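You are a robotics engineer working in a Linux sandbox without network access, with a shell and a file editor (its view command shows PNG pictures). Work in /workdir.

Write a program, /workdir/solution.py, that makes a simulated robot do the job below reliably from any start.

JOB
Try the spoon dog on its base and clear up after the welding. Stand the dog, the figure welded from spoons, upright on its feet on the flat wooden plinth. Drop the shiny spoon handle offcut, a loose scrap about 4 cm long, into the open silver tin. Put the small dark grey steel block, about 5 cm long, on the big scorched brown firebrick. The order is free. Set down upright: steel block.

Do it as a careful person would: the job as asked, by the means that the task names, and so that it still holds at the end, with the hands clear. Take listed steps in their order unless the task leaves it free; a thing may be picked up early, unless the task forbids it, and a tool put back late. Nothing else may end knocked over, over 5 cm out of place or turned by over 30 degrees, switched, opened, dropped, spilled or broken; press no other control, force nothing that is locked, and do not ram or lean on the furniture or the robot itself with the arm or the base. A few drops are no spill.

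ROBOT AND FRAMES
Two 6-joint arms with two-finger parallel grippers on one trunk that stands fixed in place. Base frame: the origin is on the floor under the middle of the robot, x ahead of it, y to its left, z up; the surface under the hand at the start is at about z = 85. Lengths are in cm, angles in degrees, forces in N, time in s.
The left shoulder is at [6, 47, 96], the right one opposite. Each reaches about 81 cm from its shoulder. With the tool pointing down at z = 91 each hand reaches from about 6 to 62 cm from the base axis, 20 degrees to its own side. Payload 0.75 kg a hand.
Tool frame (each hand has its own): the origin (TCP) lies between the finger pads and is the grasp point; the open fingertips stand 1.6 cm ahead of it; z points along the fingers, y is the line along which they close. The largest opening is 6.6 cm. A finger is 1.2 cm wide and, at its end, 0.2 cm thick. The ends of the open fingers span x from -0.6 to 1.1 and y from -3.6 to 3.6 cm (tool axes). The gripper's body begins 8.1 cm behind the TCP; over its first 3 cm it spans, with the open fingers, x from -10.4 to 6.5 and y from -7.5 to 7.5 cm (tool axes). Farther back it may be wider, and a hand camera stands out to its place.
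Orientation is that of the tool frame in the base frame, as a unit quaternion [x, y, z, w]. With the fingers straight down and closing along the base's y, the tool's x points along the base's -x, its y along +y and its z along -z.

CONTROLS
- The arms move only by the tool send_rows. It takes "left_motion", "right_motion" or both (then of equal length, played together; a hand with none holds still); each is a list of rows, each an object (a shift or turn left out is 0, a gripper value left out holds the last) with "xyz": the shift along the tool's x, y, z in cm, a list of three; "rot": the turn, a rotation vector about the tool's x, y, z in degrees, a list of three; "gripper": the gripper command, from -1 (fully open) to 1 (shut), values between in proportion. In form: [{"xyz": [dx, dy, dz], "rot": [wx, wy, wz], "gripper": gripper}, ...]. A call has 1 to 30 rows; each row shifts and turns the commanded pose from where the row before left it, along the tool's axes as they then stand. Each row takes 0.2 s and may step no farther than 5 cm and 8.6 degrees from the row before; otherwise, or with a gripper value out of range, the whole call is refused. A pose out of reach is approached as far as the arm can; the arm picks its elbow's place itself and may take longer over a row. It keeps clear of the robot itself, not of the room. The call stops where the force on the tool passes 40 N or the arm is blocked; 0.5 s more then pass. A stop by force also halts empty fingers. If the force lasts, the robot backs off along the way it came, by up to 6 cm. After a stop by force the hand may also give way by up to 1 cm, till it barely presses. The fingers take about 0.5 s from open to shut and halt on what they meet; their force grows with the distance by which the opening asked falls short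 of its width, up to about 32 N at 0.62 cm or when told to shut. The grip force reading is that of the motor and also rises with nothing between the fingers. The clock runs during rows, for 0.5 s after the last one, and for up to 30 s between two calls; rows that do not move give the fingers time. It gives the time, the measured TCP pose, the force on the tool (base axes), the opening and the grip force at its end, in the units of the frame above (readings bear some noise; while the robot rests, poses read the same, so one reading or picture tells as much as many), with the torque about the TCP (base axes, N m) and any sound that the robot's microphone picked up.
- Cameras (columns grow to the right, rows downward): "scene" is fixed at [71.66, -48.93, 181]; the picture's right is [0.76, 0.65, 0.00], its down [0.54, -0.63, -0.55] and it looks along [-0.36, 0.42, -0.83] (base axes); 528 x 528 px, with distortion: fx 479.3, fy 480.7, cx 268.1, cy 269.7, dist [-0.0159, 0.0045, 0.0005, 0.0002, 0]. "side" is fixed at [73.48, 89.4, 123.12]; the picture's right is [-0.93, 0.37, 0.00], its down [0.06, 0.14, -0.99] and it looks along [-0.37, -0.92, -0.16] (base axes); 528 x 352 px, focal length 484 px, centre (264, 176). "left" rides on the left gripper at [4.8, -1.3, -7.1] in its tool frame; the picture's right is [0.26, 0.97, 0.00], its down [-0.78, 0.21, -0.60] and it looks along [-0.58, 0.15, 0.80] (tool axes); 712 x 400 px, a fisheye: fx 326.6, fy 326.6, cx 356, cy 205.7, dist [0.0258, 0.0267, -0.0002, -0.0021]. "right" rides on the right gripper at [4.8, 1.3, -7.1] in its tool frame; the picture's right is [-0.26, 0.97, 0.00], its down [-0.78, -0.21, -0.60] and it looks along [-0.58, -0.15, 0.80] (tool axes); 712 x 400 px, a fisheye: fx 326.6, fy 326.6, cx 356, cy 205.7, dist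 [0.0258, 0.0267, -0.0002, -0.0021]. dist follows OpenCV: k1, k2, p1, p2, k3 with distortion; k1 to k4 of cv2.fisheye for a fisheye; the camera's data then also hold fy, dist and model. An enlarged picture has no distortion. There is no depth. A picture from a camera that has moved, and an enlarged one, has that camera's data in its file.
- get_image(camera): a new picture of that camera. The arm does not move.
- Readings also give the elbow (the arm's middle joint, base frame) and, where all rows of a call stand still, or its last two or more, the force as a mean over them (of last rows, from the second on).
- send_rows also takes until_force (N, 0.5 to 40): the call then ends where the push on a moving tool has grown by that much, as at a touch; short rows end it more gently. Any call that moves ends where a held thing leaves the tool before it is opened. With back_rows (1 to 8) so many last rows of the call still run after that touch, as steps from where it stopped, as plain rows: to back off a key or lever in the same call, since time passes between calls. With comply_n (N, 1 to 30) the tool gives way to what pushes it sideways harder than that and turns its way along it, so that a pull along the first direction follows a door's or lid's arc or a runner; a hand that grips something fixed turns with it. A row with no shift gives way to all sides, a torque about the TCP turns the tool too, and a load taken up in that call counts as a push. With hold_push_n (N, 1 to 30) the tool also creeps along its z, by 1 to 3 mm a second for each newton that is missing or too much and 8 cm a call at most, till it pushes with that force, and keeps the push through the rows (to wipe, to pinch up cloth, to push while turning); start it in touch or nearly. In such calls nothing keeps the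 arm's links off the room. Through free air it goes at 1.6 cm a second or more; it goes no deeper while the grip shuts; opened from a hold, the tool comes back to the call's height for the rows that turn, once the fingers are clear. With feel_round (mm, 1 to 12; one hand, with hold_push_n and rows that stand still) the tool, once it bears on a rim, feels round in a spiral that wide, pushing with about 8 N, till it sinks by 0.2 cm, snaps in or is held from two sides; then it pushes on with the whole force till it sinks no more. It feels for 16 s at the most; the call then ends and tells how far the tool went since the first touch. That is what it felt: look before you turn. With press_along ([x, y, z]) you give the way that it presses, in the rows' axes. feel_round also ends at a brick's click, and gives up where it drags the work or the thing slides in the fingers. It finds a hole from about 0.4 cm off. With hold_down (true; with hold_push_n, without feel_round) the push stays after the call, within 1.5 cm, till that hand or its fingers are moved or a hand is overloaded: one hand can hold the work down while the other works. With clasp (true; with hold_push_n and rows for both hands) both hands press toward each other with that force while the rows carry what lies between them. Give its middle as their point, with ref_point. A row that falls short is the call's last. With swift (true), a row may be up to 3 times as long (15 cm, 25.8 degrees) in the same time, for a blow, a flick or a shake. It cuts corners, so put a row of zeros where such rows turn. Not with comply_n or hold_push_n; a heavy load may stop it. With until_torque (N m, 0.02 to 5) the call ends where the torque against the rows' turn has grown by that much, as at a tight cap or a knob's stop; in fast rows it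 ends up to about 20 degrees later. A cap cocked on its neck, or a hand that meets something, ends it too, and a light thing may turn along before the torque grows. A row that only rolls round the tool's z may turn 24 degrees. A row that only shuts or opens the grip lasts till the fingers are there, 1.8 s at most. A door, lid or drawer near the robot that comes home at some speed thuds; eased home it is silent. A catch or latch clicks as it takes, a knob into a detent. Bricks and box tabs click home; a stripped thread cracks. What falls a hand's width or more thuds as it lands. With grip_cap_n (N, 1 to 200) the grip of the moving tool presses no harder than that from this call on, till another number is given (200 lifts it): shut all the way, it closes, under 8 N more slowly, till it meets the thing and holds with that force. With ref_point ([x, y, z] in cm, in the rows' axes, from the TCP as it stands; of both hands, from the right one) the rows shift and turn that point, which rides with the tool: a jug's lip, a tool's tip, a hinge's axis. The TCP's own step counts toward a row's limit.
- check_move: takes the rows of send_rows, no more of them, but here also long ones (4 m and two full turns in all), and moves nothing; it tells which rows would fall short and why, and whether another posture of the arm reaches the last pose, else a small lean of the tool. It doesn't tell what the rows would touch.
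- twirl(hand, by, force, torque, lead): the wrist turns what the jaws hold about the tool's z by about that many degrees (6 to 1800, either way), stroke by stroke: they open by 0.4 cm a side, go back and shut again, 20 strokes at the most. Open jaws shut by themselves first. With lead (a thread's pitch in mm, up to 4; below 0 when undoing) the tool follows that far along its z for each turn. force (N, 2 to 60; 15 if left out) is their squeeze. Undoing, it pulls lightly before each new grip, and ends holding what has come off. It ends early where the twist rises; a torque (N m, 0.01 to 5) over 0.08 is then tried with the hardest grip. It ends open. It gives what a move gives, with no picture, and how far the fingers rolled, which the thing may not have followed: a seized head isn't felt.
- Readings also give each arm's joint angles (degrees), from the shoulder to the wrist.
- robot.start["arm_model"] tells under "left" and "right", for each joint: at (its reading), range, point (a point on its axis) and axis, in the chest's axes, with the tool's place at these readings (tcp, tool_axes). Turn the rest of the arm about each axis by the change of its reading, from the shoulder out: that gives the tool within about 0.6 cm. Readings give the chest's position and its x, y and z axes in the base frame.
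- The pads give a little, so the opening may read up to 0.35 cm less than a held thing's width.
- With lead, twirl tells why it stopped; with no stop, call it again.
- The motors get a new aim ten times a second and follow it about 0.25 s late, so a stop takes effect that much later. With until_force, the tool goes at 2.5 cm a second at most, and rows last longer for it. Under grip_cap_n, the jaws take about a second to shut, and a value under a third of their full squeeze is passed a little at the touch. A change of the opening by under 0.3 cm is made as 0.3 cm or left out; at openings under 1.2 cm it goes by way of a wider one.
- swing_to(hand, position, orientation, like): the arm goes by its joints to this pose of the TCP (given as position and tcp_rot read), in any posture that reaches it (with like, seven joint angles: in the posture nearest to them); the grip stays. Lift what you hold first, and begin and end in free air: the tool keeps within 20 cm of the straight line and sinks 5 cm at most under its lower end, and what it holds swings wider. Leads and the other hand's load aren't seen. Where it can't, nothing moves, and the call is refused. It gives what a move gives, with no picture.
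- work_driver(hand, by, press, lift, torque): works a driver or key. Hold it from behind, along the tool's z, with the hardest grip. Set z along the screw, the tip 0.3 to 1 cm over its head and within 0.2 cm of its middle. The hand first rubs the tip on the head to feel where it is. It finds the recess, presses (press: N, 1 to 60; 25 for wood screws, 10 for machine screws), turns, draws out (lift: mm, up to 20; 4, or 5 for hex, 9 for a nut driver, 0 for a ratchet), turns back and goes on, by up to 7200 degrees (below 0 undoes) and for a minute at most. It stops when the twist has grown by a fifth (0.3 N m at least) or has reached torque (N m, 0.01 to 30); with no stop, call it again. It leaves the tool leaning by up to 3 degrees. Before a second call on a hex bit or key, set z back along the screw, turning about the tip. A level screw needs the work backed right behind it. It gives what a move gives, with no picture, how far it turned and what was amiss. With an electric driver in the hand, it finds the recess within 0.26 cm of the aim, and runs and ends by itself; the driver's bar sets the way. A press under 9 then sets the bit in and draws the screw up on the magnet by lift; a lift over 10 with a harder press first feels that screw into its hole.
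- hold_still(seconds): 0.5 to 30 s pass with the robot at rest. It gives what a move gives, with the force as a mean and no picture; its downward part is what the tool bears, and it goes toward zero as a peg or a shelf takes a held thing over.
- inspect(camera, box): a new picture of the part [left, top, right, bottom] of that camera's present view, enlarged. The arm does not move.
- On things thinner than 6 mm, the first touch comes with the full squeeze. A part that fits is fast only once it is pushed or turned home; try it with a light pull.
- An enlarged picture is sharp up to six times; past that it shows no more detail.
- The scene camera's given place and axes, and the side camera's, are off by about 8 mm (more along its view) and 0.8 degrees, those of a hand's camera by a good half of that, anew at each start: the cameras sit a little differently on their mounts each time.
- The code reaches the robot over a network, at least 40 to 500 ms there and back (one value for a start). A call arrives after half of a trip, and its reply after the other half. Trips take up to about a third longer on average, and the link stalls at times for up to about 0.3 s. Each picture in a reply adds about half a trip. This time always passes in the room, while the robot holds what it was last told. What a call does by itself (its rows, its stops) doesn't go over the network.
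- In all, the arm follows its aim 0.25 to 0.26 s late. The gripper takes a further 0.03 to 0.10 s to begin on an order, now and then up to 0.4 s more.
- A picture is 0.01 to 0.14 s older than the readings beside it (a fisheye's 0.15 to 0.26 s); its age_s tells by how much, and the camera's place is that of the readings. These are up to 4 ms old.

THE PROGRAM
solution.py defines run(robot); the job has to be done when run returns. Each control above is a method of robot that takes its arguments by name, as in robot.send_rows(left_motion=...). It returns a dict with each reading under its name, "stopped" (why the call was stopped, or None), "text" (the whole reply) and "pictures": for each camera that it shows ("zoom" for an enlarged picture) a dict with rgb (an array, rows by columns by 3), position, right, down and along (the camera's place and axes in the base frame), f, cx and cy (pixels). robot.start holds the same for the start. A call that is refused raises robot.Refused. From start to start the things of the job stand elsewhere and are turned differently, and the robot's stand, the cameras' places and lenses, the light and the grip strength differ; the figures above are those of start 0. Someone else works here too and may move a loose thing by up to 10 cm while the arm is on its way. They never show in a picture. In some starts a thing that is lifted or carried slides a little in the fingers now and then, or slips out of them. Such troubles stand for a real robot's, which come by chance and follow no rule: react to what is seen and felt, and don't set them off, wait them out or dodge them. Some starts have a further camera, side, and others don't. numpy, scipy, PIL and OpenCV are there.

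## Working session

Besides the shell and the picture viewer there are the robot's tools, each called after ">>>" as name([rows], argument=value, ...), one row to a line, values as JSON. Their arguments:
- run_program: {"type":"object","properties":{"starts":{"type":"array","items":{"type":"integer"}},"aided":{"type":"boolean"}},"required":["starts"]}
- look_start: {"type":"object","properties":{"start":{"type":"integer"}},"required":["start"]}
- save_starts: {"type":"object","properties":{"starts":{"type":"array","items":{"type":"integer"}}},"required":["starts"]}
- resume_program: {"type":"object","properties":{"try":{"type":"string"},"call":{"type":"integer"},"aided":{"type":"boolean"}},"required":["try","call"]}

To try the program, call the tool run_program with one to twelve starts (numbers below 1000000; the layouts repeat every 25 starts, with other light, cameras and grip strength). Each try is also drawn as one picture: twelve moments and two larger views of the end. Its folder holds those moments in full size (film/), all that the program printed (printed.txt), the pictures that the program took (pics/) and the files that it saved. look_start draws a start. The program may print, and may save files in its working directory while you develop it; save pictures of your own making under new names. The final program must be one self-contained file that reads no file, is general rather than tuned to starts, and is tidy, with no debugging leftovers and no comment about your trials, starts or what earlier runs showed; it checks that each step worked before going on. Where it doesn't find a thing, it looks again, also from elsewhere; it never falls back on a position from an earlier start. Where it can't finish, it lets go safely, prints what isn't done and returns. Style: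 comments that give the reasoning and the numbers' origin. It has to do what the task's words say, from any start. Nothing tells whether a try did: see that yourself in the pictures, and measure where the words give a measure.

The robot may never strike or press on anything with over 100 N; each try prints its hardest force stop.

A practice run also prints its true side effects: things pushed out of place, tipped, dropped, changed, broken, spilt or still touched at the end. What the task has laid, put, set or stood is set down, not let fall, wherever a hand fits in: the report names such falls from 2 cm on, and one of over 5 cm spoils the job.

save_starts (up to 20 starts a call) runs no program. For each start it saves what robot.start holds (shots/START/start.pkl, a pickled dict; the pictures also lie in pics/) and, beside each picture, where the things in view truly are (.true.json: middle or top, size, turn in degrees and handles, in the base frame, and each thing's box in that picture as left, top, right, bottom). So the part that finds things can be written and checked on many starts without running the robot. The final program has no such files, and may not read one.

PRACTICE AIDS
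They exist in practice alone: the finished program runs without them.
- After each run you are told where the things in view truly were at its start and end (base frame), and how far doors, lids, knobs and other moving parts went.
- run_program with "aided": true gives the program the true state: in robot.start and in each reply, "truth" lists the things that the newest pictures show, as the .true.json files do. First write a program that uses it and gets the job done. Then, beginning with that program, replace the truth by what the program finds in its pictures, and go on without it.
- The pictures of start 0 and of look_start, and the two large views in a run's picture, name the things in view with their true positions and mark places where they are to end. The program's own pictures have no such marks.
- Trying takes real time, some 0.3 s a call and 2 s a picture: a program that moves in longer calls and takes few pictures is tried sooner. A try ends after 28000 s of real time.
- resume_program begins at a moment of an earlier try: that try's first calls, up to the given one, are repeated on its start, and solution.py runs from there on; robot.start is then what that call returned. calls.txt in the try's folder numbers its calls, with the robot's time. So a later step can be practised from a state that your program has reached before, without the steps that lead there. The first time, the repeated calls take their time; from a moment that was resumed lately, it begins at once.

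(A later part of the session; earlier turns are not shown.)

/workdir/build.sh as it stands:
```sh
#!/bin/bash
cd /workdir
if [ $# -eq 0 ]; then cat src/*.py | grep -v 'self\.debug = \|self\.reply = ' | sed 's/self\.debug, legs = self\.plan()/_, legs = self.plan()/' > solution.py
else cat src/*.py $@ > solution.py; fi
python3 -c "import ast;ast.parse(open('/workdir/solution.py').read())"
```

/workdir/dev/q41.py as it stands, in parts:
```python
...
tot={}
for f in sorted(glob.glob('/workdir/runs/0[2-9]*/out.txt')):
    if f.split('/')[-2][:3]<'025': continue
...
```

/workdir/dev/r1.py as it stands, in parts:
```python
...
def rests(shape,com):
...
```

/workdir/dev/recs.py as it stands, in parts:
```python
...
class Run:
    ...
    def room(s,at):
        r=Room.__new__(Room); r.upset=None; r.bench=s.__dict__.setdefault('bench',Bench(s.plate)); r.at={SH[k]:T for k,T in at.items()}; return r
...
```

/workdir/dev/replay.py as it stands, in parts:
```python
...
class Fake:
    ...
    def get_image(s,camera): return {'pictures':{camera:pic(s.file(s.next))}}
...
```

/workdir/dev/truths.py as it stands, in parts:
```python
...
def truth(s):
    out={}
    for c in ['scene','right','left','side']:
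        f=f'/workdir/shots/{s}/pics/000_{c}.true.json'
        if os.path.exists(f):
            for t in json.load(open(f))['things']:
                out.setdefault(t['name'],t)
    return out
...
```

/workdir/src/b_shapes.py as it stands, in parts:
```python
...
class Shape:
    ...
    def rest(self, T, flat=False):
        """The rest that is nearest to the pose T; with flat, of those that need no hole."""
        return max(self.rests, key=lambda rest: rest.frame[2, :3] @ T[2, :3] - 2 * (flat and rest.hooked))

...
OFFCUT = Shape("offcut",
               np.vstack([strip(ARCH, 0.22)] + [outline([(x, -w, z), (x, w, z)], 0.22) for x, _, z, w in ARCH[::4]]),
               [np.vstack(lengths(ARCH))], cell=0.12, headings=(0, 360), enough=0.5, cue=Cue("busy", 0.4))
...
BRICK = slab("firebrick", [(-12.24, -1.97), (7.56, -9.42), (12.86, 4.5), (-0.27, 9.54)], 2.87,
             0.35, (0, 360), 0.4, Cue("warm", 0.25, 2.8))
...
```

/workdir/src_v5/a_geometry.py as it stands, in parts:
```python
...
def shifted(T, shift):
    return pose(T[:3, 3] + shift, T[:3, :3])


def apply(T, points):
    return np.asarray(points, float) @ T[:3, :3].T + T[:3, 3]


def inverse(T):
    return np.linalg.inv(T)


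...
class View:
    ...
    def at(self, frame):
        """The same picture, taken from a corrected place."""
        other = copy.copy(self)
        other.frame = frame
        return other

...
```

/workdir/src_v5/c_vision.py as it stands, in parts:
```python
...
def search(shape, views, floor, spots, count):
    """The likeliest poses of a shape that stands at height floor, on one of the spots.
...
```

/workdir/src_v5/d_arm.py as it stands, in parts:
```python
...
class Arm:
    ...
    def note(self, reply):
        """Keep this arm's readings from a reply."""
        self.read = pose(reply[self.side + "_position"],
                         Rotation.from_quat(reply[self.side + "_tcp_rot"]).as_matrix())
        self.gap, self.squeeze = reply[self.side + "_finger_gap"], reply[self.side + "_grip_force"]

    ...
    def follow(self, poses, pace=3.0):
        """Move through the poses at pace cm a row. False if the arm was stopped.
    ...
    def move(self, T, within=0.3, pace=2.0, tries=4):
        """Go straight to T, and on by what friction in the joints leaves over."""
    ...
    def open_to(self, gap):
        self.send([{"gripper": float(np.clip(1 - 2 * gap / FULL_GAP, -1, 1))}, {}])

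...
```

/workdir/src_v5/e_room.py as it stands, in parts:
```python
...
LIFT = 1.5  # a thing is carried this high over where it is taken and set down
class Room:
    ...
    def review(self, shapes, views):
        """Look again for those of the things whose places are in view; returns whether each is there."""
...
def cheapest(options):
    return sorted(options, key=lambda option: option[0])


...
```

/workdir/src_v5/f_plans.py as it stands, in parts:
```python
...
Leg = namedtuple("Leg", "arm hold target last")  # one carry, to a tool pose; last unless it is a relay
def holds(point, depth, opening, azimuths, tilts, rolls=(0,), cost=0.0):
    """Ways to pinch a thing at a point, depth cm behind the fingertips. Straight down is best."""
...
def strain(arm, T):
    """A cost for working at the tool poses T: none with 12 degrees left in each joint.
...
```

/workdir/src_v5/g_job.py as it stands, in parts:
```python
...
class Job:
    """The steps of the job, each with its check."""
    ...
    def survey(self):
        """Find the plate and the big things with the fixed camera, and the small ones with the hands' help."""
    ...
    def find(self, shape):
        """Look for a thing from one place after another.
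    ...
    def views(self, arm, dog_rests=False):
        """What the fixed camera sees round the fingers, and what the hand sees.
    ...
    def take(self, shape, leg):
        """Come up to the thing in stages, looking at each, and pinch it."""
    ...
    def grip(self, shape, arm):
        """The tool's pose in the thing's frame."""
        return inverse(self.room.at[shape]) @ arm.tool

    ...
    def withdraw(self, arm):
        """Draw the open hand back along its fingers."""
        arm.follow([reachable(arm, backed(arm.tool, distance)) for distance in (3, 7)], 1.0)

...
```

```bash
cd /workdir && cat > /tmp/probe.py <<'EOF'
def run(robot):
    s=robot.start
    for k in ('t','right_position','right_tcp_rot','right_finger_gap','right_grip_force','right_joint angles','right_force','stopped'): print(k,s.get(k))
    print(s['text'][:600])
    r=robot.get_image(camera='right')
    print([ (t['name'],t['centre'],t['yaw'],t['tilt']) for t in r.get('truth',[]) if 'offcut' in t['name']])
    r=robot.get_image(camera='scene')
    print([ (t['name'],t['centre'],t['yaw'],t['tilt']) for t in r.get('truth',[]) if 'offcut' in t['name']])
EOF
cp /tmp/probe.py solution.py
```

```text
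(no output)
```

>>> resume_program(try="045_start1012", call=83, aided=true)

```text
start 1012: the program ran to its end; ended at 237 s after 2 calls; force stops 0; side effects: handle offcut is still touched; picture: runs/046_start1012/film.png
truly, at the start (base frame, cm): spoon dog middle [43.6, -12.2, 96.2], turned -152.0 degrees; wooden plinth middle [38.5, -37.5, 88.2], turned 9.0 degrees; spoon handle offcut middle [30.4, 9.5, 87.5], turned -112.0 degrees; quench tin middle [71.5, -19.4, 90.7], turned 23.0 degrees; steel block middle [26.5, -7.6, 88.2], turned 2.0 degrees; scorched firebrick middle [41.9, 6.8, 88.5], turned -90.0 degrees; bent spoon leg middle [32.9, 36.7, 91.1], turned -80.0 degrees; welding plate middle [38.7, -15.3, 86.0], turned -90.0 degrees; teaspoon middle [31.5, 51.0, 85.4], turned -90.0 degrees; teaspoon middle [39.9, 48.5, 85.4], turned -93.0 degrees; bent spoon leg middle [37.6, 29.5, 91.1], turned -110.0 degrees; teaspoon middle [44.7, 48.0, 85.4], turned -86.0 degrees; spoon handle middle [34.2, 62.5, 85.4], turned to 0.0 degrees (shut 0.0, open 90.0); spoon handle middle [39.2, 61.5, 85.4], turned to 0.0 degrees (shut 0.0, open 90.0); spoon handle middle [44.8, 61.5, 85.4], turned to 0.0 degrees (shut 0.0, open 90.0); earth clamp lever middle [26.3, 20.0, 89.8], turned to -1.0 degrees (shut 0.0, open 22.0)
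truly, at the end (base frame, cm): spoon dog middle [39.3, -37.1, 98.7], turned -172.0 degrees; wooden plinth middle [38.5, -37.5, 88.2], turned 9.0 degrees; spoon handle offcut middle [55.6, -8.0, 92.7], turned -164.0 degrees; quench tin middle [71.5, -19.4, 90.7], turned 23.0 degrees; steel block middle [43.8, 7.3, 91.1], turned 30.0 degrees; scorched firebrick middle [41.9, 6.8, 88.5], turned -90.0 degrees; welding plate middle [38.7, -15.3, 86.0], turned -90.0 degrees; bent spoon leg middle [32.9, 36.7, 91.1], turned -80.0 degrees; teaspoon middle [31.5, 51.0, 85.4], turned -90.0 degrees; broken firebrick middle [59.9, 21.0, 86.5], turned -90.0 degrees; wood chip middle [84.9, -10.6, 85.1], turned -105.0 degrees; teaspoon middle [39.9, 48.5, 85.4], turned -93.0 degrees; spoon handle middle [34.2, 62.5, 85.4], turned to 0.0 degrees (shut 0.0, open 90.0); bent spoon leg middle [37.6, 29.5, 91.1], turned -110.0 degrees; pliers middle [49.8, 26.1, 85.8], turned 90.0 degrees; teaspoon middle [44.7, 48.0, 85.4], turned -86.0 degrees
truly, parts that move: spoon handle turns from 0 (shut) to 90 (open) degrees: 0 at the start, 0 to 0 on the way, 0 at the end; spoon handle turns from 0 (shut) to 90 (open) degrees: 0 at the start, 0 to 0 on the way, 0 at the end; spoon handle turns from 0 (shut) to 90 (open) degrees: 0 at the start, 0 to 0 on the way, 0 at the end; earth clamp lever turns from 0 (shut) to 22 (open) degrees: -1 at the start, -1.1 to -1 on the way, -1 at the end; lamp head turns from 0 (shut) to 60 (open) degrees: 0 at the start, 0 to 0 on the way, 0 at the end; lamp arm turns from 0 (shut) to 35 (open) degrees: 0 at the start, 0 to 0 on the way, 0 at the end; spoon handle turns from 0 (shut) to 90 (open) degrees: 0 at the start, 0 to 0 on the way, 0 at the end
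t 235.9
right_position [54.47, -8.72, 93.65]
right_tcp_rot [0.913, 0.129, 0.38, -0.069]
right_finger_gap 0.97
right_grip_force 21.3
right_joint angles [44.0, 31.2, 0.0, 80.1, -36.3, 31.4, -127.0]
right_force [2.5, 3.0, -5.9]
stopped None
t: 235.9
left_position: [24.72, 47.62, 114.29]
left_tcp_rot: [-0.002, 1.0, 0.011, 0.016]
left_force: [2.7, 0.2, -0.2]
left_moment: [-0.05, -0.01, 0.01]
left_finger_gap: 4.95
left_grip_force: 0.1
left_joint angles: [-0.5, -31.0, 0.0, 102.6, -1.4, 106.6, -0.8]
left_elbow: [-4.4, 46.9, 124.8]
right_position: [54.47, -8.72, 93.65]
right_tcp_rot: [0.913, 0.129, 0.38, -0.069]
right_force: [2.5, 3.0, -5.9]
right_moment: [-0.26, 0.23, -0.23]
right_finger_gap: 0.97
right_grip_force: 21.3
right_joint angles: [44.0, 31.2, 0.0, 80.1, -36.3, 31.4, -127.0]
right_elbow: [20.79, -32.6, 118.6]
right joints all
[('spoon handle offcut', [55.6, -8.0, 92.7], -164.0, 35)]
[('spoon handle offcut', [55.6, -8.0, 92.7], -164.0, 35)]
```

>>> resume_program(try="045_start1012", call=84, aided=true)

```text
start 1012: the program ran to its end; ended at 241 s after 2 calls; force stops 0; side effects: handle offcut is still touched; picture: runs/047_start1012/film.png
truly, at the start (base frame, cm): spoon dog middle [43.6, -12.2, 96.2], turned -152.0 degrees; wooden plinth middle [38.5, -37.5, 88.2], turned 9.0 degrees; spoon handle offcut middle [30.4, 9.5, 87.5], turned -112.0 degrees; quench tin middle [71.5, -19.4, 90.7], turned 23.0 degrees; steel block middle [26.5, -7.6, 88.2], turned 2.0 degrees; scorched firebrick middle [41.9, 6.8, 88.5], turned -90.0 degrees; bent spoon leg middle [32.9, 36.7, 91.1], turned -80.0 degrees; welding plate middle [38.7, -15.3, 86.0], turned -90.0 degrees; teaspoon middle [31.5, 51.0, 85.4], turned -90.0 degrees; teaspoon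 middle [39.9, 48.5, 85.4], turned -93.0 degrees; bent spoon leg middle [37.6, 29.5, 91.1], turned -110.0 degrees; teaspoon middle [44.7, 48.0, 85.4], turned -86.0 degrees; spoon handle middle [34.2, 62.5, 85.4], turned to 0.0 degrees (shut 0.0, open 90.0); spoon handle middle [39.2, 61.5, 85.4], turned to 0.0 degrees (shut 0.0, open 90.0); spoon handle middle [44.8, 61.5, 85.4], turned to 0.0 degrees (shut 0.0, open 90.0); earth clamp lever middle [26.3, 20.0, 89.8], turned to -1.0 degrees (shut 0.0, open 22.0)
truly, at the end (base frame, cm): spoon dog middle [39.3, -37.1, 98.7], turned -172.0 degrees; wooden plinth middle [38.5, -37.5, 88.2], turned 9.0 degrees; spoon handle offcut middle [71.5, -19.0, 99.6], turned 162.0 degrees; quench tin middle [71.5, -19.4, 90.7], turned 23.0 degrees; steel block middle [43.8, 7.3, 91.1], turned 30.0 degrees; scorched firebrick middle [41.9, 6.8, 88.5], turned -90.0 degrees; wood chip middle [84.9, -10.6, 85.1], turned -105.0 degrees; wooden splint middle [90.0, -33.3, 85.2], turned -84.0 degrees; bent spoon leg middle [32.9, 36.7, 91.1], turned -80.0 degrees; teaspoon middle [31.5, 51.0, 85.4], turned -90.0 degrees; wooden sanding block middle [86.5, 5.5, 87.0], turned -93.0 degrees; teaspoon middle [39.9, 48.5, 85.4], turned -93.0 degrees; spoon handle middle [34.2, 62.5, 85.4], turned to 0.0 degrees (shut 0.0, open 90.0); bent spoon leg middle [37.6, 29.5, 91.1], turned -110.0 degrees; welding plate middle [38.7, -15.3, 86.0], turned -90.0 degrees; teaspoon middle [44.7, 48.0, 85.4], turned -86.0 degrees
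truly, parts that move: spoon handle turns from 0 (shut) to 90 (open) degrees: 0 at the start, 0 to 0 on the way, 0 at the end; spoon handle turns from 0 (shut) to 90 (open) degrees: 0 at the start, 0 to 0 on the way, 0 at the end; spoon handle turns from 0 (shut) to 90 (open) degrees: 0 at the start, 0 to 0 on the way, 0 at the end; earth clamp lever turns from 0 (shut) to 22 (open) degrees: -1 at the start, -1 to -1 on the way, -1 at the end; spoon handle turns from 0 (shut) to 90 (open) degrees: 0 at the start, 0 to 0 on the way, 0 at the end
t 240.6
right_position [70.06, -19.83, 100.31]
right_tcp_rot [0.86, -0.098, 0.482, -0.134]
right_finger_gap 1.01
right_grip_force 21.5
right_joint angles [27.5, 38.8, 0.0, 61.6, -38.6, 26.0, -112.9]
right_force [-13.4, -6.9, 1.4]
stopped None
t: 240.6
left_position: [24.71, 47.62, 114.31]
left_tcp_rot: [-0.002, 1.0, 0.011, 0.016]
left_force: [2.5, 0.2, -0.2]
left_mean force: [2.06, 0.26, 0.49]
left_moment: [-0.05, -0.04, 0.01]
left_finger_gap: 4.95
left_grip_force: 0.0
left_joint angles: [-0.5, -31.1, 0.0, 102.6, -1.4, 106.6, -0.8]
left_elbow: [-4.38, 46.91, 124.79]
right_position: [70.06, -19.83, 100.31]
right_tcp_rot: [0.86, -0.098, 0.482, -0.134]
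right_force: [-13.4, -6.9, 1.4]
right_mean force: [-16.54, -9.06, 0.64]
right_moment: [-0.16, 0.31, -0.32]
right_finger_gap: 1.01
right_grip_force: 21.5
right_joint angles: [27.5, 38.8,
[('spoon handle offcut', [71.4, -19.0, 99.6], 162.0, 54)]
[('spoon handle offcut', [71.5, -19.0, 99.6], 162.0, 54)]
```

```bash
cd /workdir && cp /tmp/solution_v5.py solution.py && for f in runs/0{25,26,27,30,31,38,39,43,44}_*/out.txt; do awk -v f=$f '/PLAN/{p=$3" "$4} /left the tool/{s=$0; getline; print f, p, substr(s,index(s,"row"),8), $0}' $f; done | sed 's/runs\///; s/\/out.txt//' | cut -c1-150; ls -d runs/0{25,26,27,30,31,38,39,43,44}_* | wc -l; ls runs/045_start1013/pics | grep -v json | tr '\n' ' '
```

```text
026_start112 steel block row 10 ( [50] travel left False [43.  6. 94.] (5, 1.2) left 22.3 gap 0.0
026_start112 steel block row 7 (l [74] travel left False [43.  6. 94.] (5, 1.2) left 22.1 gap 0.0
030_start211 spoon dog row 4 (l [30]  move False left [-0.19 -0.07  0.09] 0.4
038_start225 steel block row 9 (l [27] travel left False [44.  6. 94.] [65] left 14.9 gap 0.0
038_start248 steel block row 6 (l [83] travel left False [45. 28. 94.] [65] left 17.0 gap 0.0
043_start244 steel block row 8 (l [126] travel left False [43.  8. 94.] [78] left 18.9 gap 0.0
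044_start240 steel block row 12 ( [53] travel left False [43. 28. 94.] [79] left 14.6 gap 0.0
044_start244 steel block row 13 ( [57] travel left False [43.  8. 94.] [74] left 14.0 gap 0.0
68
000_left.png 000_right.png 000_scene.png 000_side.png 003_zoom.png 005_zoom.png 006_zoom.png 007_zoom.png 008_zoom.png 011_right.png 015_left.png 024_right.png 025_zoom.png 028_right.png 029_zoom.png 033_right.png 034_zoom.png 039_right.png 040_zoom.png 042_right.png 043_zoom.png 047_right.png 048_zoom.png 053_right.png 054_zoom.png 059_right.png 060_zoom.png 066_right.png 067_zoom.png 070_right.png 071_zoom.png 073_right.png 074_zoom.png 079_right.png 080_zoom.png 083_right.png 084_zoom.png 091_right.png 092_zoom.png 095_right.png 096_zoom.png 098_right.png 099_zoom.png 105_right.png 106_zoom.png 108_right.png 109_zoom.png 112_right.png 113_zoom.png 115_right.png 116_zoom.png 124_right.png 125_zoom.png 131_left.png 132_zoom.png 135_left.png 136_zoom.png 141_left.png 142_zoom.png 144_left.png 145_zoom.png 149_left.png 150_zoom.png 158_left.png 159_zoom.png 161_zoom.png 162_zoom.png 163_zoom.png 164_zoom.png 165_zoom.png 
```

View /workdir/runs/045_start1013/film.png

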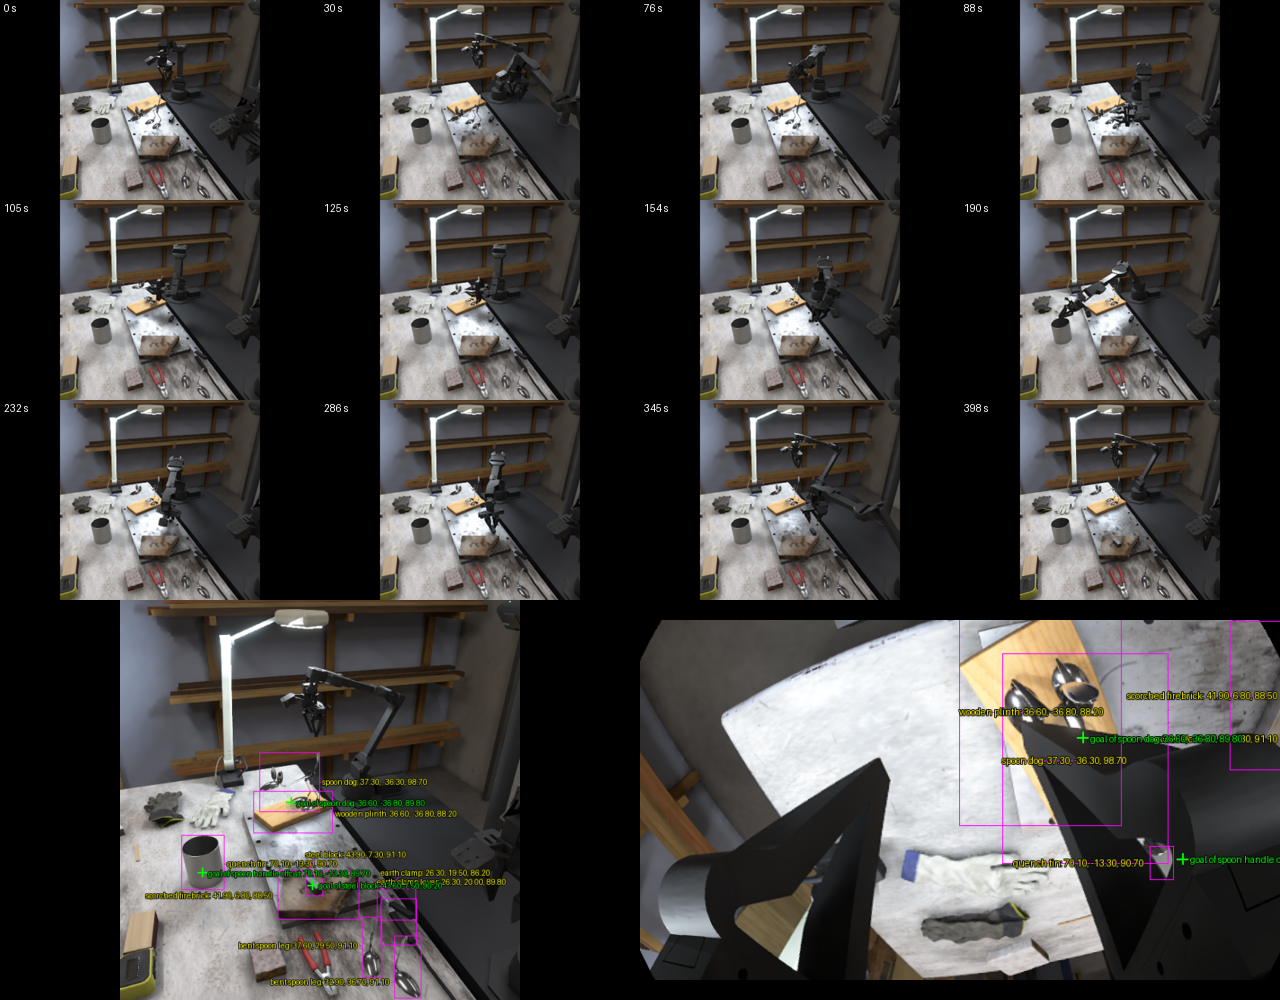

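```bash
cd /workdir && python3 - <<'EOF'
import cv2,numpy as np
d='runs/045_start1013/pics/'
a=[cv2.imread(d+f) for f in ('079_right.png','083_right.png')]
b=[cv2.resize(cv2.imread(d+f),(712,712))[156:556] for f in ('080_zoom.png','084_zoom.png')]
im=np.vstack([np.hstack(a),np.hstack(b)])
cv2.imwrite('view/a.png',(255*(im/255.)**0.6).astype(np.uint8))
EOF
sed -n 60,70p runs/045_start1013/calls.txt; cat runs/045_start1013/printed.txt | tail -5
```

```text
60 183.2 s get_image
61 184.1 s inspect
62 189.5 s send_rows
63 190.0 s get_image
64 191.0 s inspect
65 195.7 s send_rows
66 198.8 s send_rows
67 208.8 s send_rows
68 216.4 s send_rows
69 218.5 s send_rows
70 219.0 s get_image
spoon dog to the plinth: done
steel block to the firebrick: done
offcut to the tin: done
```

View /workdir/view/a.png

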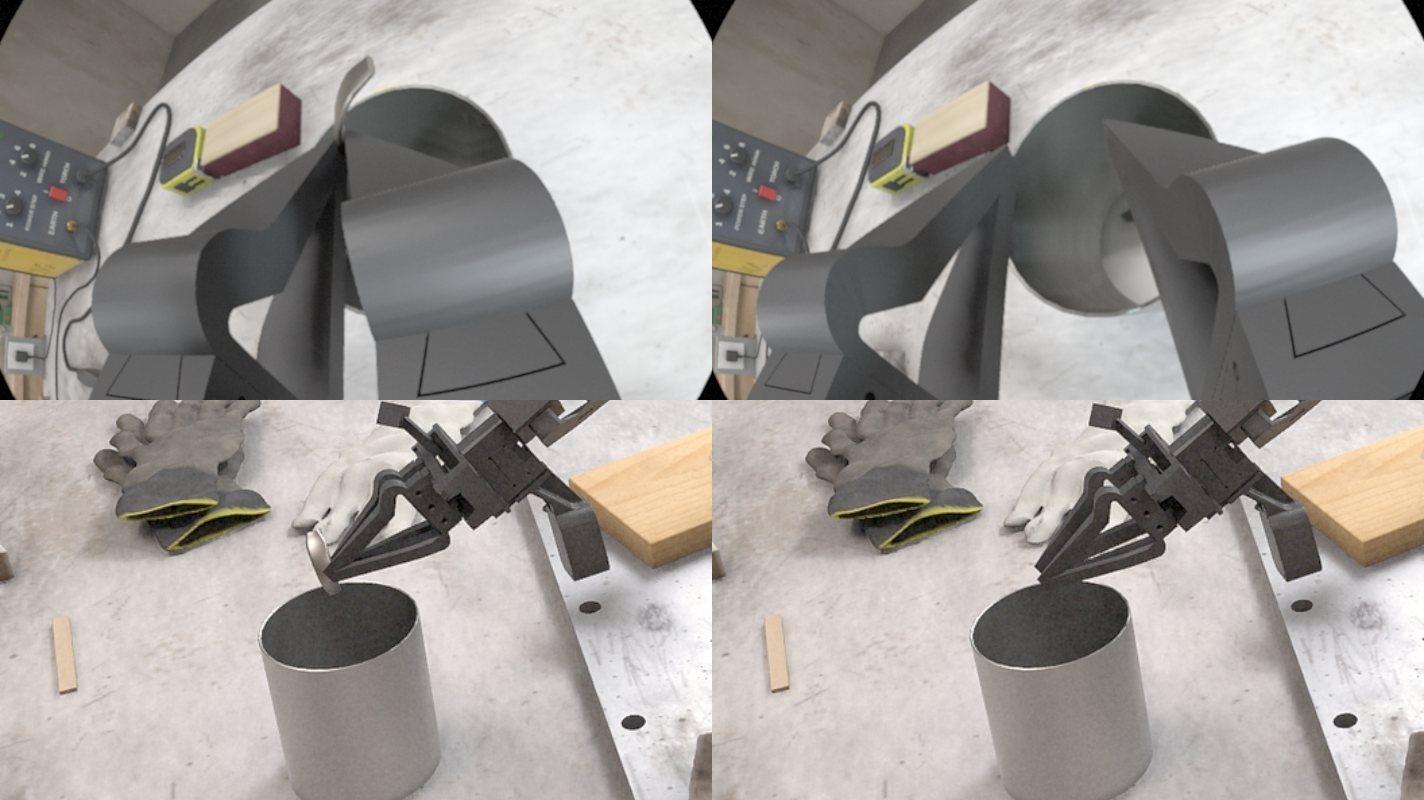

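```bash
cd /workdir && cat > dev/q56.py <<'EOF'
import glob,re
for f in sorted(glob.glob('/workdir/runs/0*/out.txt')):
    n=f.split('/')[-2]
    if int(n[:3])<25 or int(n[:3]) in (28,29,33,34,35,36,37,40,41,42): continue
    L=open(f).read().split('\n'); cur=None; out=[]
    for l in L:
        if 'PLAN' in l:
            cur=None
            if 'PLAN offcut' in l: cur=[re.sub(r' cost.*?(last|RELAY).*',r' \1',l.split('offcut')[1])]; out.append(cur)
        elif cur is not None:
            m=re.search(r'shut gap ([\d.]+) ([\d.]+)',l)
            if m: cur.append(f'shut {m.group(1)} {m.group(2)}N')
            m=re.search(r'travel .* gap ([\d.]+)',l)
            if m and len(cur)>1 and not any('open' in c for c in cur): cur.append('gap '+m.group(1))
            if 'in fingers' in l and not any('open' in c for c in cur): cur.append(l.split('in fingers')[1].split('[')[0]+(l.split('chg')[1].split('|')[0] if 'chg' in l else ''))
            if ' open ' in l and len(cur)>1 and cur[-1]!='open': cur.append('open')
    for c in out: print(n,' '.join(c))
EOF
python3 dev/q56.py | sed 's/  */ /g' | cut -c1-150
```

```text
025_start11 left az180 roll0 tilt-15 last shut 1.01 33.2N gap 1.01 0.4 [ 0.06 -0.14 0.25] [ 1.1 -0.8 -0.2] open
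025_start14 left az180 roll0 tilt-15 last shut 0.99 32.9N gap 0.99 0.44 [-0.27 0.16 0.13] [ 0.5 1.6 -0.7] open
025_start17 right az-0 roll-9 tilt15 last shut 1.01 32.4N gap 1.01 0.38 [ 0.06 -0.19 -0.09] [0.2 0.8 0. ] open
025_start2 left az-0 roll-9 tilt-0 last
025_start2 left az-0 roll-9 tilt-0 last shut 0.98 32.9N gap 0.98 0.47 [-0.01 0. 0.23] [-0.2 0.3 -0.2] open
025_start21 right az-0 roll-9 tilt15 last shut 1.02 33.1N gap 1.02 0.42 [-0.02 -0.23 0.24] [0.5 1.1 0.9] open
025_start3 right az-0 roll-9 tilt15 last shut 1.04 22.4N gap 1.04 0.41 [-0.34 -0.36 -0.22] [ 0.3 0.2 -1.1] open
025_start6 left az-0 roll-9 tilt-0 last shut 1.02 28.2N gap 1.02 0.57 [ 0.29 0.19 -0.14] [0.3 1.3 0.8] open
025_start9 left az180 roll0 tilt-15 last shut 0.99 25.3N gap 0.99 0.67 [-0.04 -0.21 -0.05] [-0. 0.8 2.8] open
026_start104 left az-0 roll-9 tilt-0 last shut 0.95 32.9N gap 0.95 0.13 NONE | true open
026_start105 left az-0 roll-9 tilt-0 last shut 1.02 33.0N gap 1.02 0.37 [-0.01 0.13 0.1 ] [ 0.2 1.7 -0.4] open
026_start110 left az180 roll0 tilt-15 last shut 1.01 22.9N gap 1.01 0.6 [-0.02 -0.22 0.15] [ 1.3 -0.8 0.6] open
026_start112 right az-0 roll-9 tilt15 last shut 0.96 32.8N gap 0.96 0.46 [-0.68 -0.06 -0.2 ] [ 1.1 -6.4 -2.1] open
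026_start113 right az12 roll-9 tilt15 last
026_start113 right az-0 roll-9 tilt15 last shut 1.01 21.4N gap 1.01 0.35 NONE | true gap 1.01 0.41 [ 1.07 -0.03 -0.02] [ -0. -11.1 3.5] open
026_start115 left az180 roll0 tilt-15 last shut 1.01 30.7N gap 1.01 0.59 [-0.35 0.35 0. ] [-0.1 0.7 0.8] open
026_start116 right az-0 roll-9 tilt15 last shut 0.97 32.5N gap 0.97 0.46 [ 0.2 -0.2 0.05] [ 0.4 -0.4 -1.9] open
026_start118 left az-0 roll-9 tilt-0 last shut 0.98 23.2N gap 0.98 0.56 [ 0.04 -0.11 0.22] [-0.8 1.3 -0.8] open
026_start119 right az-12 roll-9 tilt30 last shut 1.02 29.9N gap 1.02 0.37 [0.55 0.17 0.64] [ 0.4 5.5 -0.7] gap 1.02 0.34 NONE | true open
026_start120 left az-0 roll-9 tilt-0 last shut 1.03 21.2N gap 1.03 0.19 NONE | true open
026_start122 left az-0 roll-9 tilt-0 last shut 1.01 33.0N gap 1.01 0.37 [ 0.09 0.12 -0.04] [ 0.2 -0.4 -0.5] open
026_start123 left az180 roll0 tilt-15 last shut 1.02 32.6N gap 1.02 0.52 [ 0.11 -0.04 0.02] [-0.1 0.3 0.8] open
027_start101 left az-0 roll-9 tilt-0 last shut 1.01 31.5N gap 1.01 0.48 [0.24 0.07 0.04] [-0.3 1.1 -0.2] open
027_start103 right az-0 roll-9 tilt15 last shut 0.94 33.1N gap 0.94 0.5 [-0.16 -0.21 -0.01] [ 0.3 -1.4 -1.6] open
027_start108 left az-0 roll-9 tilt-0 last shut 1.02 29.3N gap 1.02 0.38 [-0.24 -0.06 0. ] [ 0.2 -7. 0.4] open
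027_start112 right az-0 roll-9 tilt15 last shut 1.01 32.4N gap 1.01 0.35 NONE | true open
027_start119 right az-12 roll-9 tilt30 last shut 0.92 30.7N gap 0.92 0.39 [ 0.88 -0.02 0.59] [-0.7 3.5 -2.4] gap 0.92 0.49 [-0.03 0.12 0.06] [-1.7 -1.
027_start124 left az-0 roll-9 tilt-0 last shut 1.01 32.1N gap 1.01 0.3 NONE | true open
030_start202 left az-0 roll-9 tilt-0 last shut 1.03 21.2N gap 1.03 0.4 [-0.01 0.37 -0.14] [-0.2 0.4 0.2] open
030_start203 right az180 roll-9 tilt15 last shut 1.02 33.1N gap 1.02 0.27 NONE | true open
030_start204 left az-0 roll-9 tilt-0 last shut 0.99 33.0N gap 1.03 0.53 [-0.06 0.48 -0.13] [0.2 0.5 0.1] open
030_start206 left az-0 roll-9 tilt-0 last shut 0.96 32.3N gap 0.96 0.62 [0.28 0.11 0.04] [0.2 1.1 0.2] open
030_start209 left az-0 roll9 tilt15 last
030_start209 left az180 roll0 tilt-0 last shut 1.02 23.3N gap 1.02 0.42 [ 0.45 -0.44 1.34] [-0.2 41.9 -0.1] open
030_start210 left az180 roll0 tilt-15 last shut 0.99 30.1N gap 1.01 0.46 [ 0.03 -0.07 -0.1 ] [ 2.1 -1.1 2.2] open
030_start211 left az-0 roll-9 tilt-0 last shut 1.02 27.9N gap 1.02 0.35 NONE | true open
030_start214 left az-0 roll9 tilt15 last shut 1.03 26.9N gap 1.03 0.34 NONE | true open
031_start210 left az180 roll0 tilt-15 last shut 0.99 29.9N gap 0.99 0.48 [-0.28 0.38 -0. ] [ 0.7 -1.2 0.3] open
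031_start211 left az-0 roll9 tilt15 last shut 1.02 28.4N gap 1.02 0.34 NONE | true open
031_start215 left az-0 roll-9 tilt-0 last shut 1.01 33.5N gap 1.01 0.46 [ 0.29 0.06 -0.09] [-0.4 -0.4 1.3] open
031_start217 right az-0 roll-9 tilt15 last shut 0.99 27.7N gap 0.96 0.47 [0.22 0.2 0.25] [-0.3 -0.1 -0.9] open
031_start218 left az180 roll-9 tilt-0 last
031_start218 left az-0 roll0 tilt-0 last shut 0.99 24.4N gap 1.01 0.34 NONE | true open
031_start219 right az-0 roll-9 tilt15 last shut 1.01 32.9N gap 1.01 0.42 [ 0.42 -0.37 0.19] [ 0.5 -0.4 -1.7] gap 1.01 0.47 [-0. -0.01 0.02] [ 0.4 -0.1
031_start221 right az-0 roll-9 tilt15 last shut 0.97 29.1N gap 0.96 0.39 [0.43 0.1 0.54] [ 0.1 6.5 -1. ] gap 0.96 0.4 [-0.22 0.07 0.22] [-0.1 -1.1 -0.
031_start222 left az-0 roll-9 tilt-0 last shut 1.0 30.9N gap 1.0 0.28 NONE | true open
038_start225 right az180 roll-15 tilt15 last shut 1.0 22.0N gap 1.02 0.39 [ 0.22 0.47 -0.03] [-1.1 -1.9 -0.9] open
038_start233 left az180 roll9 tilt15 last shut 0.99 19.9N gap 0.99 0.2 NONE | true open
038_start234 left az180 roll-9 tilt-0 last shut 1.02 25.9N gap 1.02 0.62 [ 0.09 -0.05 0.96] [-0.3 27.1 -2.5] open
038_start237 right az-0 roll-9 tilt15 last shut 1.01 25.9N gap 1.01 0.42 [-0. -0.44 0.1 ] [-0.5 0.4 -1.9] open
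038_start241 right az-0 roll-15 tilt15 last shut 0.95 24.7N gap 0.95 0.46 [-0.38 -0.3 0.29] [-0.9 -0.6 -0.7] open
038_start243 left az-0 roll-15 tilt-0 last shut 0.97 32.7N gap 0.14 0.27 NONE | true open
038_start244 right az12 roll-15 tilt15 last
038_start244 right dir64 camhead dip35 last shut 0.2 32.7N gap 0.2 0.45 [ 0.16 -0.14 -0.87] [ 0.6 -5.5 1.8] gap 0.2 0.46 [-0.33 0.04 -0.07] [ 0.5 -1.3
038_start248 left az-0 roll-9 tilt-15 last
038_start248 left az-0 roll-9 tilt-0 last shut 0.95 32.8N gap 0.95 0.47 [-0.09 0.25 0.2 ] [-0.5 -2.4 -0.6] open
039_start226 left az180 roll9 tilt15 last shut 0.96 25.0N gap 0.96 0.34 NONE | true open
039_start227 left az180 roll9 tilt15 last shut 0.98 33.3N gap 0.94 0.38 [-0.48 -0.09 -0.11] [ 0.4 -0.3 0.9] open
039_start228 right az-168 roll-15 tilt15 last shut 1.0 33.2N gap 1.0 0.18 NONE | true open
039_start229 left az-0 roll9 tilt15 last shut 1.01 23.4N gap 1.01 0.29 NONE | true open
039_start230 right az180 roll0 tilt-0 RELAY
039_start230 right az180 roll-9 tilt15 RELAY
039_start230 right az180 roll-9 tilt-15 RELAY
039_start230 right az180 roll-9 tilt30 RELAY
039_start244 right az12 roll-15 tilt15 last
039_start244 right az-0 roll0 tilt15 last
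039_start244 left az-0 roll-9 tilt-15 RELAY shut 0.94 33.2N gap 0.94 0.66 [-0.18 0.12 -0.09] [-0.3 -0.9 -0.5] open
039_start244 right az-0 roll0 tilt-0 last shut 0.97 33.2N gap 0.97 0.34 NONE | true gap 0.97 0.24 NONE | true open
043_start226 left az-0 roll-15 tilt-0 last shut 0.99 25.1N gap 0.99 0.55 [ 0. -0.12 -0.03] [-0.8 0.6 1.8] open
043_start230 left az-0 roll-15 tilt-0 last shut 0.98 32.8N gap 0.92 0.14 NONE | true open
043_start231 left az-0 roll-9 tilt-15 last shut 0.99 33.2N gap 0.99 0.53 [-0.67 -0.06 0.68] [ -2.1 -25.3 1.3] open
043_start236 left az180 roll-9 tilt-0 last shut 0.98 33.6N gap 0.98 0.67 [ 0.08 -0.27 -0.04] [ 0.3 0.3 -0.1] open
043_start244 right az180 roll-30 tilt30 last shut 0.08 32.4N open
043_start244 right az-155 roll-15 tilt15 last
043_start244 right dir105 camhead dip11 last shut 0.2 32.6N gap 0.2 0.15 NONE | true gap 0.2 0.16 NONE | true open
044_start232 left az-0 roll-9 tilt-0 last shut 0.99 22.9N gap 0.99 0.55 [-0.21 0.12 0.04] [-1.2 0.8 0.3] open
044_start235 left az180 roll9 tilt15 last shut 0.96 29.3N gap 0.96 0.39 [-0.39 0.11 0.13] [-0.1 -1.3 1.6] open
044_start238 right az180 roll-15 tilt15 last shut 0.98 33.2N gap 0.98 0.38 [0.35 0.1 0.02] [ 0.1 2.2 -3.6] open
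044_start239 left az-0 roll-15 tilt-0 last shut 0.95 33.2N gap 0.95 0.47 [-0.06 0.37 -0.34] [-1.2 -0.5 -0.6] open
044_start240 left az-0 roll-9 tilt-0 last shut 0.95 32.6N gap 0.95 0.44 [-0.52 -0.02 0.63] [ 0.4 44.3 3. ] open
044_start244 left az180 roll-15 tilt-0 RELAY shut 0.16 33.7N gap 0.12 0.18 NONE | true open
044_start244 right az180 roll0 tilt-0 last shut 0.2 32.9N gap 0.2 0.12 NONE | true open
```

```bash
cd /workdir; cat dev/exp14.py; cat > dev/exp15.py <<'EOF'


# ---- experiment: creep of the offcut's edge pinch
def _run(robot):
    job=Job(robot); job.survey(); room=job.room
    def state(arm):
        r=robot.get_image(camera=arm.side); t=SPY.truth['spoon handle offcut']; arm.note(r)
        return f"tilt {t['tilt']:3.0f} gap {arm.gap:.2f}"
    for roll,shift in TRIALS:
        T=room.at[OFFCUT]
        if OFFCUT.rest(T) is not OFFCUT.rests[0]: print('not upright'); break
        away=-np.sign(apply(inverse(T),room.at[BRICK][:3,3])[1])
        arm=room.arms[0]
        cands=[]
        for az in (0,180):
            for sg in (1,-1):
                h=holds((-0.2,away*shift,0.85),0.55,2.2+2*max(0,shift-0.15),(az,),(0,),(sg*roll,))[0]
                if -h.grip[1,2]*away>=0: cands.append((float(strain(arm,T@h.grip)),h))
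        hold=cheapest(cands)[0][1]
        before=SPY.truth['spoon handle offcut']
        try: job.take(OFFCUT,Leg(arm,hold,None,False))
        except Trouble as e: print(roll,shift,e); arm.open_to(2.4); job.withdraw(arm); job.find(OFFCUT); continue
        home=arm.tool; s=[state(arm)]; c=SPY.truth['spoon handle offcut']['centre']
        side=(np.array(c)-before['centre'])@T[:3,1]*away
        arm.follow([shifted(home,LIFT*Z)],1.0); s.append(state(arm))
        robot.hold_still(seconds=10); s.append(state(arm))
        arm.follow([shifted(home,d) for d in (5*Z,5*Z-6*Y,5*Z+3*Y,5*Z-6*Y,5*Z,LIFT*Z)],1.5); s.append(state(arm))
        print(f'roll {roll:2} shift {shift:5} {arm.squeeze:.0f}N pushed {side:4.1f} | '+' | '.join(s))
        arm.move(shifted(home,0.1*Z),0.15,0.4,3); arm.open_to(2.2); job.withdraw(arm)
        if not room.review([OFFCUT],job.views(arm)).get(OFFCUT): job.find(OFFCUT)
TRIALS=[(9,0),(9,.2),(12,.2),(15,.3),(6,.2),(12,0),(9,-.2),(15,0),(9,.4),(18,.3),(15,-.2)]
EOF
./build.sh dev/log.py dev/exp15.py
```

```text
# ---- release statistics: lift and set down the dog three more times before the final check
_check=Job.check
def _more(job):
    if not getattr(job,'more',False):
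        job.more=True
        for _ in range(3):
            if not job.done(DOG): break
            try:
                L('EXTRA'); job.shift(DOG,Planner(job.room,DOG).leg())
            except Trouble as t:
                print('extra:',t); break
    _check(job)
Job.check=_more
```

>>> run_program(starts=[243,232], aided=true)

```text
start 243: the program crashed; ended at 60 s after 24 calls; force stops 0; side effects: handle offcut is still touched; picture: runs/048_start243/film.png
truly, at the start (base frame, cm): spoon dog middle [43.6, 12.8, 96.2], turned -152.0 degrees; wooden plinth middle [35.5, -8.8, 88.2], turned -172.0 degrees; spoon handle offcut middle [30.4, 34.5, 87.5], turned -112.0 degrees; quench tin middle [66.5, 8.5, 90.7], turned 170.0 degrees; steel block middle [25.7, 14.1, 88.2], turned -101.0 degrees; scorched firebrick middle [41.9, 31.8, 88.5], turned -90.0 degrees; lamp arm middle [51.0, -55.4, 120.1], turned to 0.0 degrees (shut 0.0, open 35.0); earth clamp lever middle [26.3, 45.0, 89.8], turned to -1.0 degrees (shut 0.0, open 22.0); earth clamp middle [26.3, 44.6, 86.2], turned -90.0 degrees; lamp button middle [48.6, -56.2, 86.6], slid to -0.0 (shut 0.0, open 0.4); bent spoon leg middle [37.6, 54.5, 91.1], turned -110.0 degrees; welding plate middle [38.8, 9.7, 86.0], turned -90.0 degrees; bent spoon leg middle [32.9, 61.7, 91.1], turned -80.0 degrees; pliers middle [49.8, 51.1, 85.8], turned 90.0 degrees
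truly, at the end (base frame, cm): spoon dog middle [43.6, 12.8, 96.2], turned -152.0 degrees; wooden plinth middle [35.5, -8.8, 88.2], turned -172.0 degrees; spoon handle offcut middle [30.4, 34.5, 87.5], turned -112.0 degrees; quench tin middle [66.5, 8.5, 90.7], turned 170.0 degrees; steel block middle [25.7, 14.1, 88.2], turned -101.0 degrees; scorched firebrick middle [41.9, 31.8, 88.5], turned -90.0 degrees; earth clamp lever middle [26.3, 45.0, 89.8], turned to -1.0 degrees (shut 0.0, open 22.0); earth clamp middle [26.3, 44.6, 86.2], turned -90.0 degrees; bent spoon leg middle [37.6, 54.5, 91.1], turned -110.0 degrees; pliers middle [49.8, 51.1, 85.8], turned 90.0 degrees; bent spoon leg middle [32.9, 61.7, 91.1], turned -80.0 degrees; welding plate middle [38.8, 9.7, 86.0], turned -90.0 degrees; lamp arm middle [51.0, -55.4, 120.1], turned to 0.0 degrees (shut 0.0, open 35.0); broken firebrick middle [59.9, 46.0, 86.5], turned -90.0 degrees; lamp button middle [48.6, -56.2, 86.6], slid to -0.0 (shut 0.0, open 0.4); teaspoon middle [39.9, 73.5, 85.4], turned -93.0 degrees
truly, parts that move: lamp arm turns from 0 (shut) to 35 (open) degrees: 0 at the start, 0 to 0 on the way, 0 at the end; earth clamp lever turns from 0 (shut) to 22 (open) degrees: -1 at the start, -1 to -1 on the way, -1 at the end; lamp button slides from 0 (shut) to 4 (open) mm: -0 at the start, -0 to -0 on the way, -0 at the end; top bench drawer slides from 0 (shut) to 380 (open) mm: 0 at the start, 0 to 0 on the way, 0 at the end
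Traceback (most recent call last):
  File "solution.py", line 2085, in run
    try: _run(SPY)
         ~~~~^^^^^
  File "solution.py", line 2110, in _run
    home=arm.tool; s=[state(arm)]; c=SPY.truth['spoon handle offcut']['centre']
                      ~~~~~^^^^^
  File "solution.py", line 2094, in state
    r=robot.get_image(camera=arm.side); t=SPY.truth['spoon handle offcut']; arm.note(r)
                                                                            ~~~~~~~~^^^
  File "solution.py", line 813, in note
    self.read = pose(reply[self.side + "_position"],
                     ~~~~~^^^^^^^^^^^^^^^^^^^^^^^^^
KeyError: 'left_position'

start 232: the program crashed; ended at 63 s after 25 calls; force stops 0; side effects: handle offcut is still touched; picture: runs/048_start232/film.png
truly, at the start (base frame, cm): spoon dog middle [48.6, 7.8, 96.2], turned -152.0 degrees; wooden plinth middle [47.0, -11.1, 88.2], turned -179.0 degrees; spoon handle offcut middle [35.4, 29.5, 87.5], turned -112.0 degrees; quench tin middle [69.9, 15.4, 90.7], turned 94.0 degrees; steel block middle [30.5, 5.1, 88.2], turned -173.0 degrees; scorched firebrick middle [46.9, 26.8, 88.5], turned -90.0 degrees; earth clamp lever middle [31.3, 40.0, 89.8], turned to -1.0 degrees (shut 0.0, open 22.0); lamp arm middle [56.0, -60.4, 120.1], turned to 0.0 degrees (shut 0.0, open 35.0); earth clamp middle [31.3, 39.6, 86.2], turned -90.0 degrees; bent spoon leg middle [42.6, 49.5, 91.1], turned -110.0 degrees; bent spoon leg middle [37.9, 56.7, 91.1], turned -80.0 degrees; welding plate middle [43.8, 4.7, 86.0], turned -90.0 degrees; lamp button middle [53.6, -61.2, 86.6], slid to -0.0 (shut 0.0, open 0.4); pliers middle [54.8, 46.1, 85.8], turned 90.0 degrees
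truly, at the end (base frame, cm): spoon dog middle [48.6, 7.8, 96.2], turned -152.0 degrees; wooden plinth middle [47.0, -11.1, 88.2], turned -179.0 degrees; spoon handle offcut middle [35.5, 29.5, 87.5], turned -112.0 degrees; quench tin middle [69.9, 15.4, 90.7], turned 94.0 degrees; steel block middle [30.5, 5.1, 88.2], turned -173.0 degrees; scorched firebrick middle [46.9, 26.8, 88.5], turned -90.0 degrees; earth clamp lever middle [31.3, 40.0, 89.8], turned to -1.0 degrees (shut 0.0, open 22.0); earth clamp middle [31.3, 39.6, 86.2], turned -90.0 degrees; bent spoon leg middle [42.6, 49.5, 91.1], turned -110.0 degrees; pliers middle [54.8, 46.1, 85.8], turned 90.0 degrees; welding plate middle [43.8, 4.7, 86.0], turned -90.0 degrees; broken firebrick middle [64.9, 41.0, 86.5], turned -90.0 degrees; lamp arm middle [56.0, -60.4, 120.1], turned to 0.0 degrees (shut 0.0, open 35.0); lamp button middle [53.6, -61.2, 86.6], slid to -0.0 (shut 0.0, open 0.4)
truly, parts that move: earth clamp lever turns from 0 (shut) to 22 (open) degrees: -1 at the start, -1.1 to -1 on the way, -1 at the end; lamp arm turns from 0 (shut) to 35 (open) degrees: 0 at the start, 0 to 0 on the way, 0 at the end; lamp button slides from 0 (shut) to 4 (open) mm: -0 at the start, -0 to -0 on the way, -0 at the end; top bench drawer slides from 0 (shut) to 380 (open) mm: 0 at the start, 0 to 0 on the way, 0 at the end
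Traceback (most recent call last):
  File "solution.py", line 2085, in run
    try: _run(SPY)
         ~~~~^^^^^
  File "solution.py", line 2110, in _run
    home=arm.tool; s=[state(arm)]; c=SPY.truth['spoon handle offcut']['centre']
                      ~~~~~^^^^^
  File "solution.py", line 2094, in state
    r=robot.get_image(camera=arm.side); t=SPY.truth['spoon handle offcut']; arm.note(r)
                                                                            ~~~~~~~~^^^
  File "solution.py", line 813, in note
    self.read = pose(reply[self.side + "_position"],
                     ~~~~~^^^^^^^^^^^^^^^^^^^^^^^^^
KeyError: 'left_position'
```

```bash
cd /workdir && sed -i "s/r=robot.get_image(camera=arm.side); t=SPY.truth\['spoon handle offcut'\]; arm.note(r)/robot.get_image(camera=arm.side); t=SPY.truth['spoon handle offcut']/; s/robot.hold_still(seconds=10); s/arm.note(robot.hold_still(seconds=10)); s/" dev/exp15.py && ./build.sh dev/log.py dev/exp15.py
```

```text
(no output)
```

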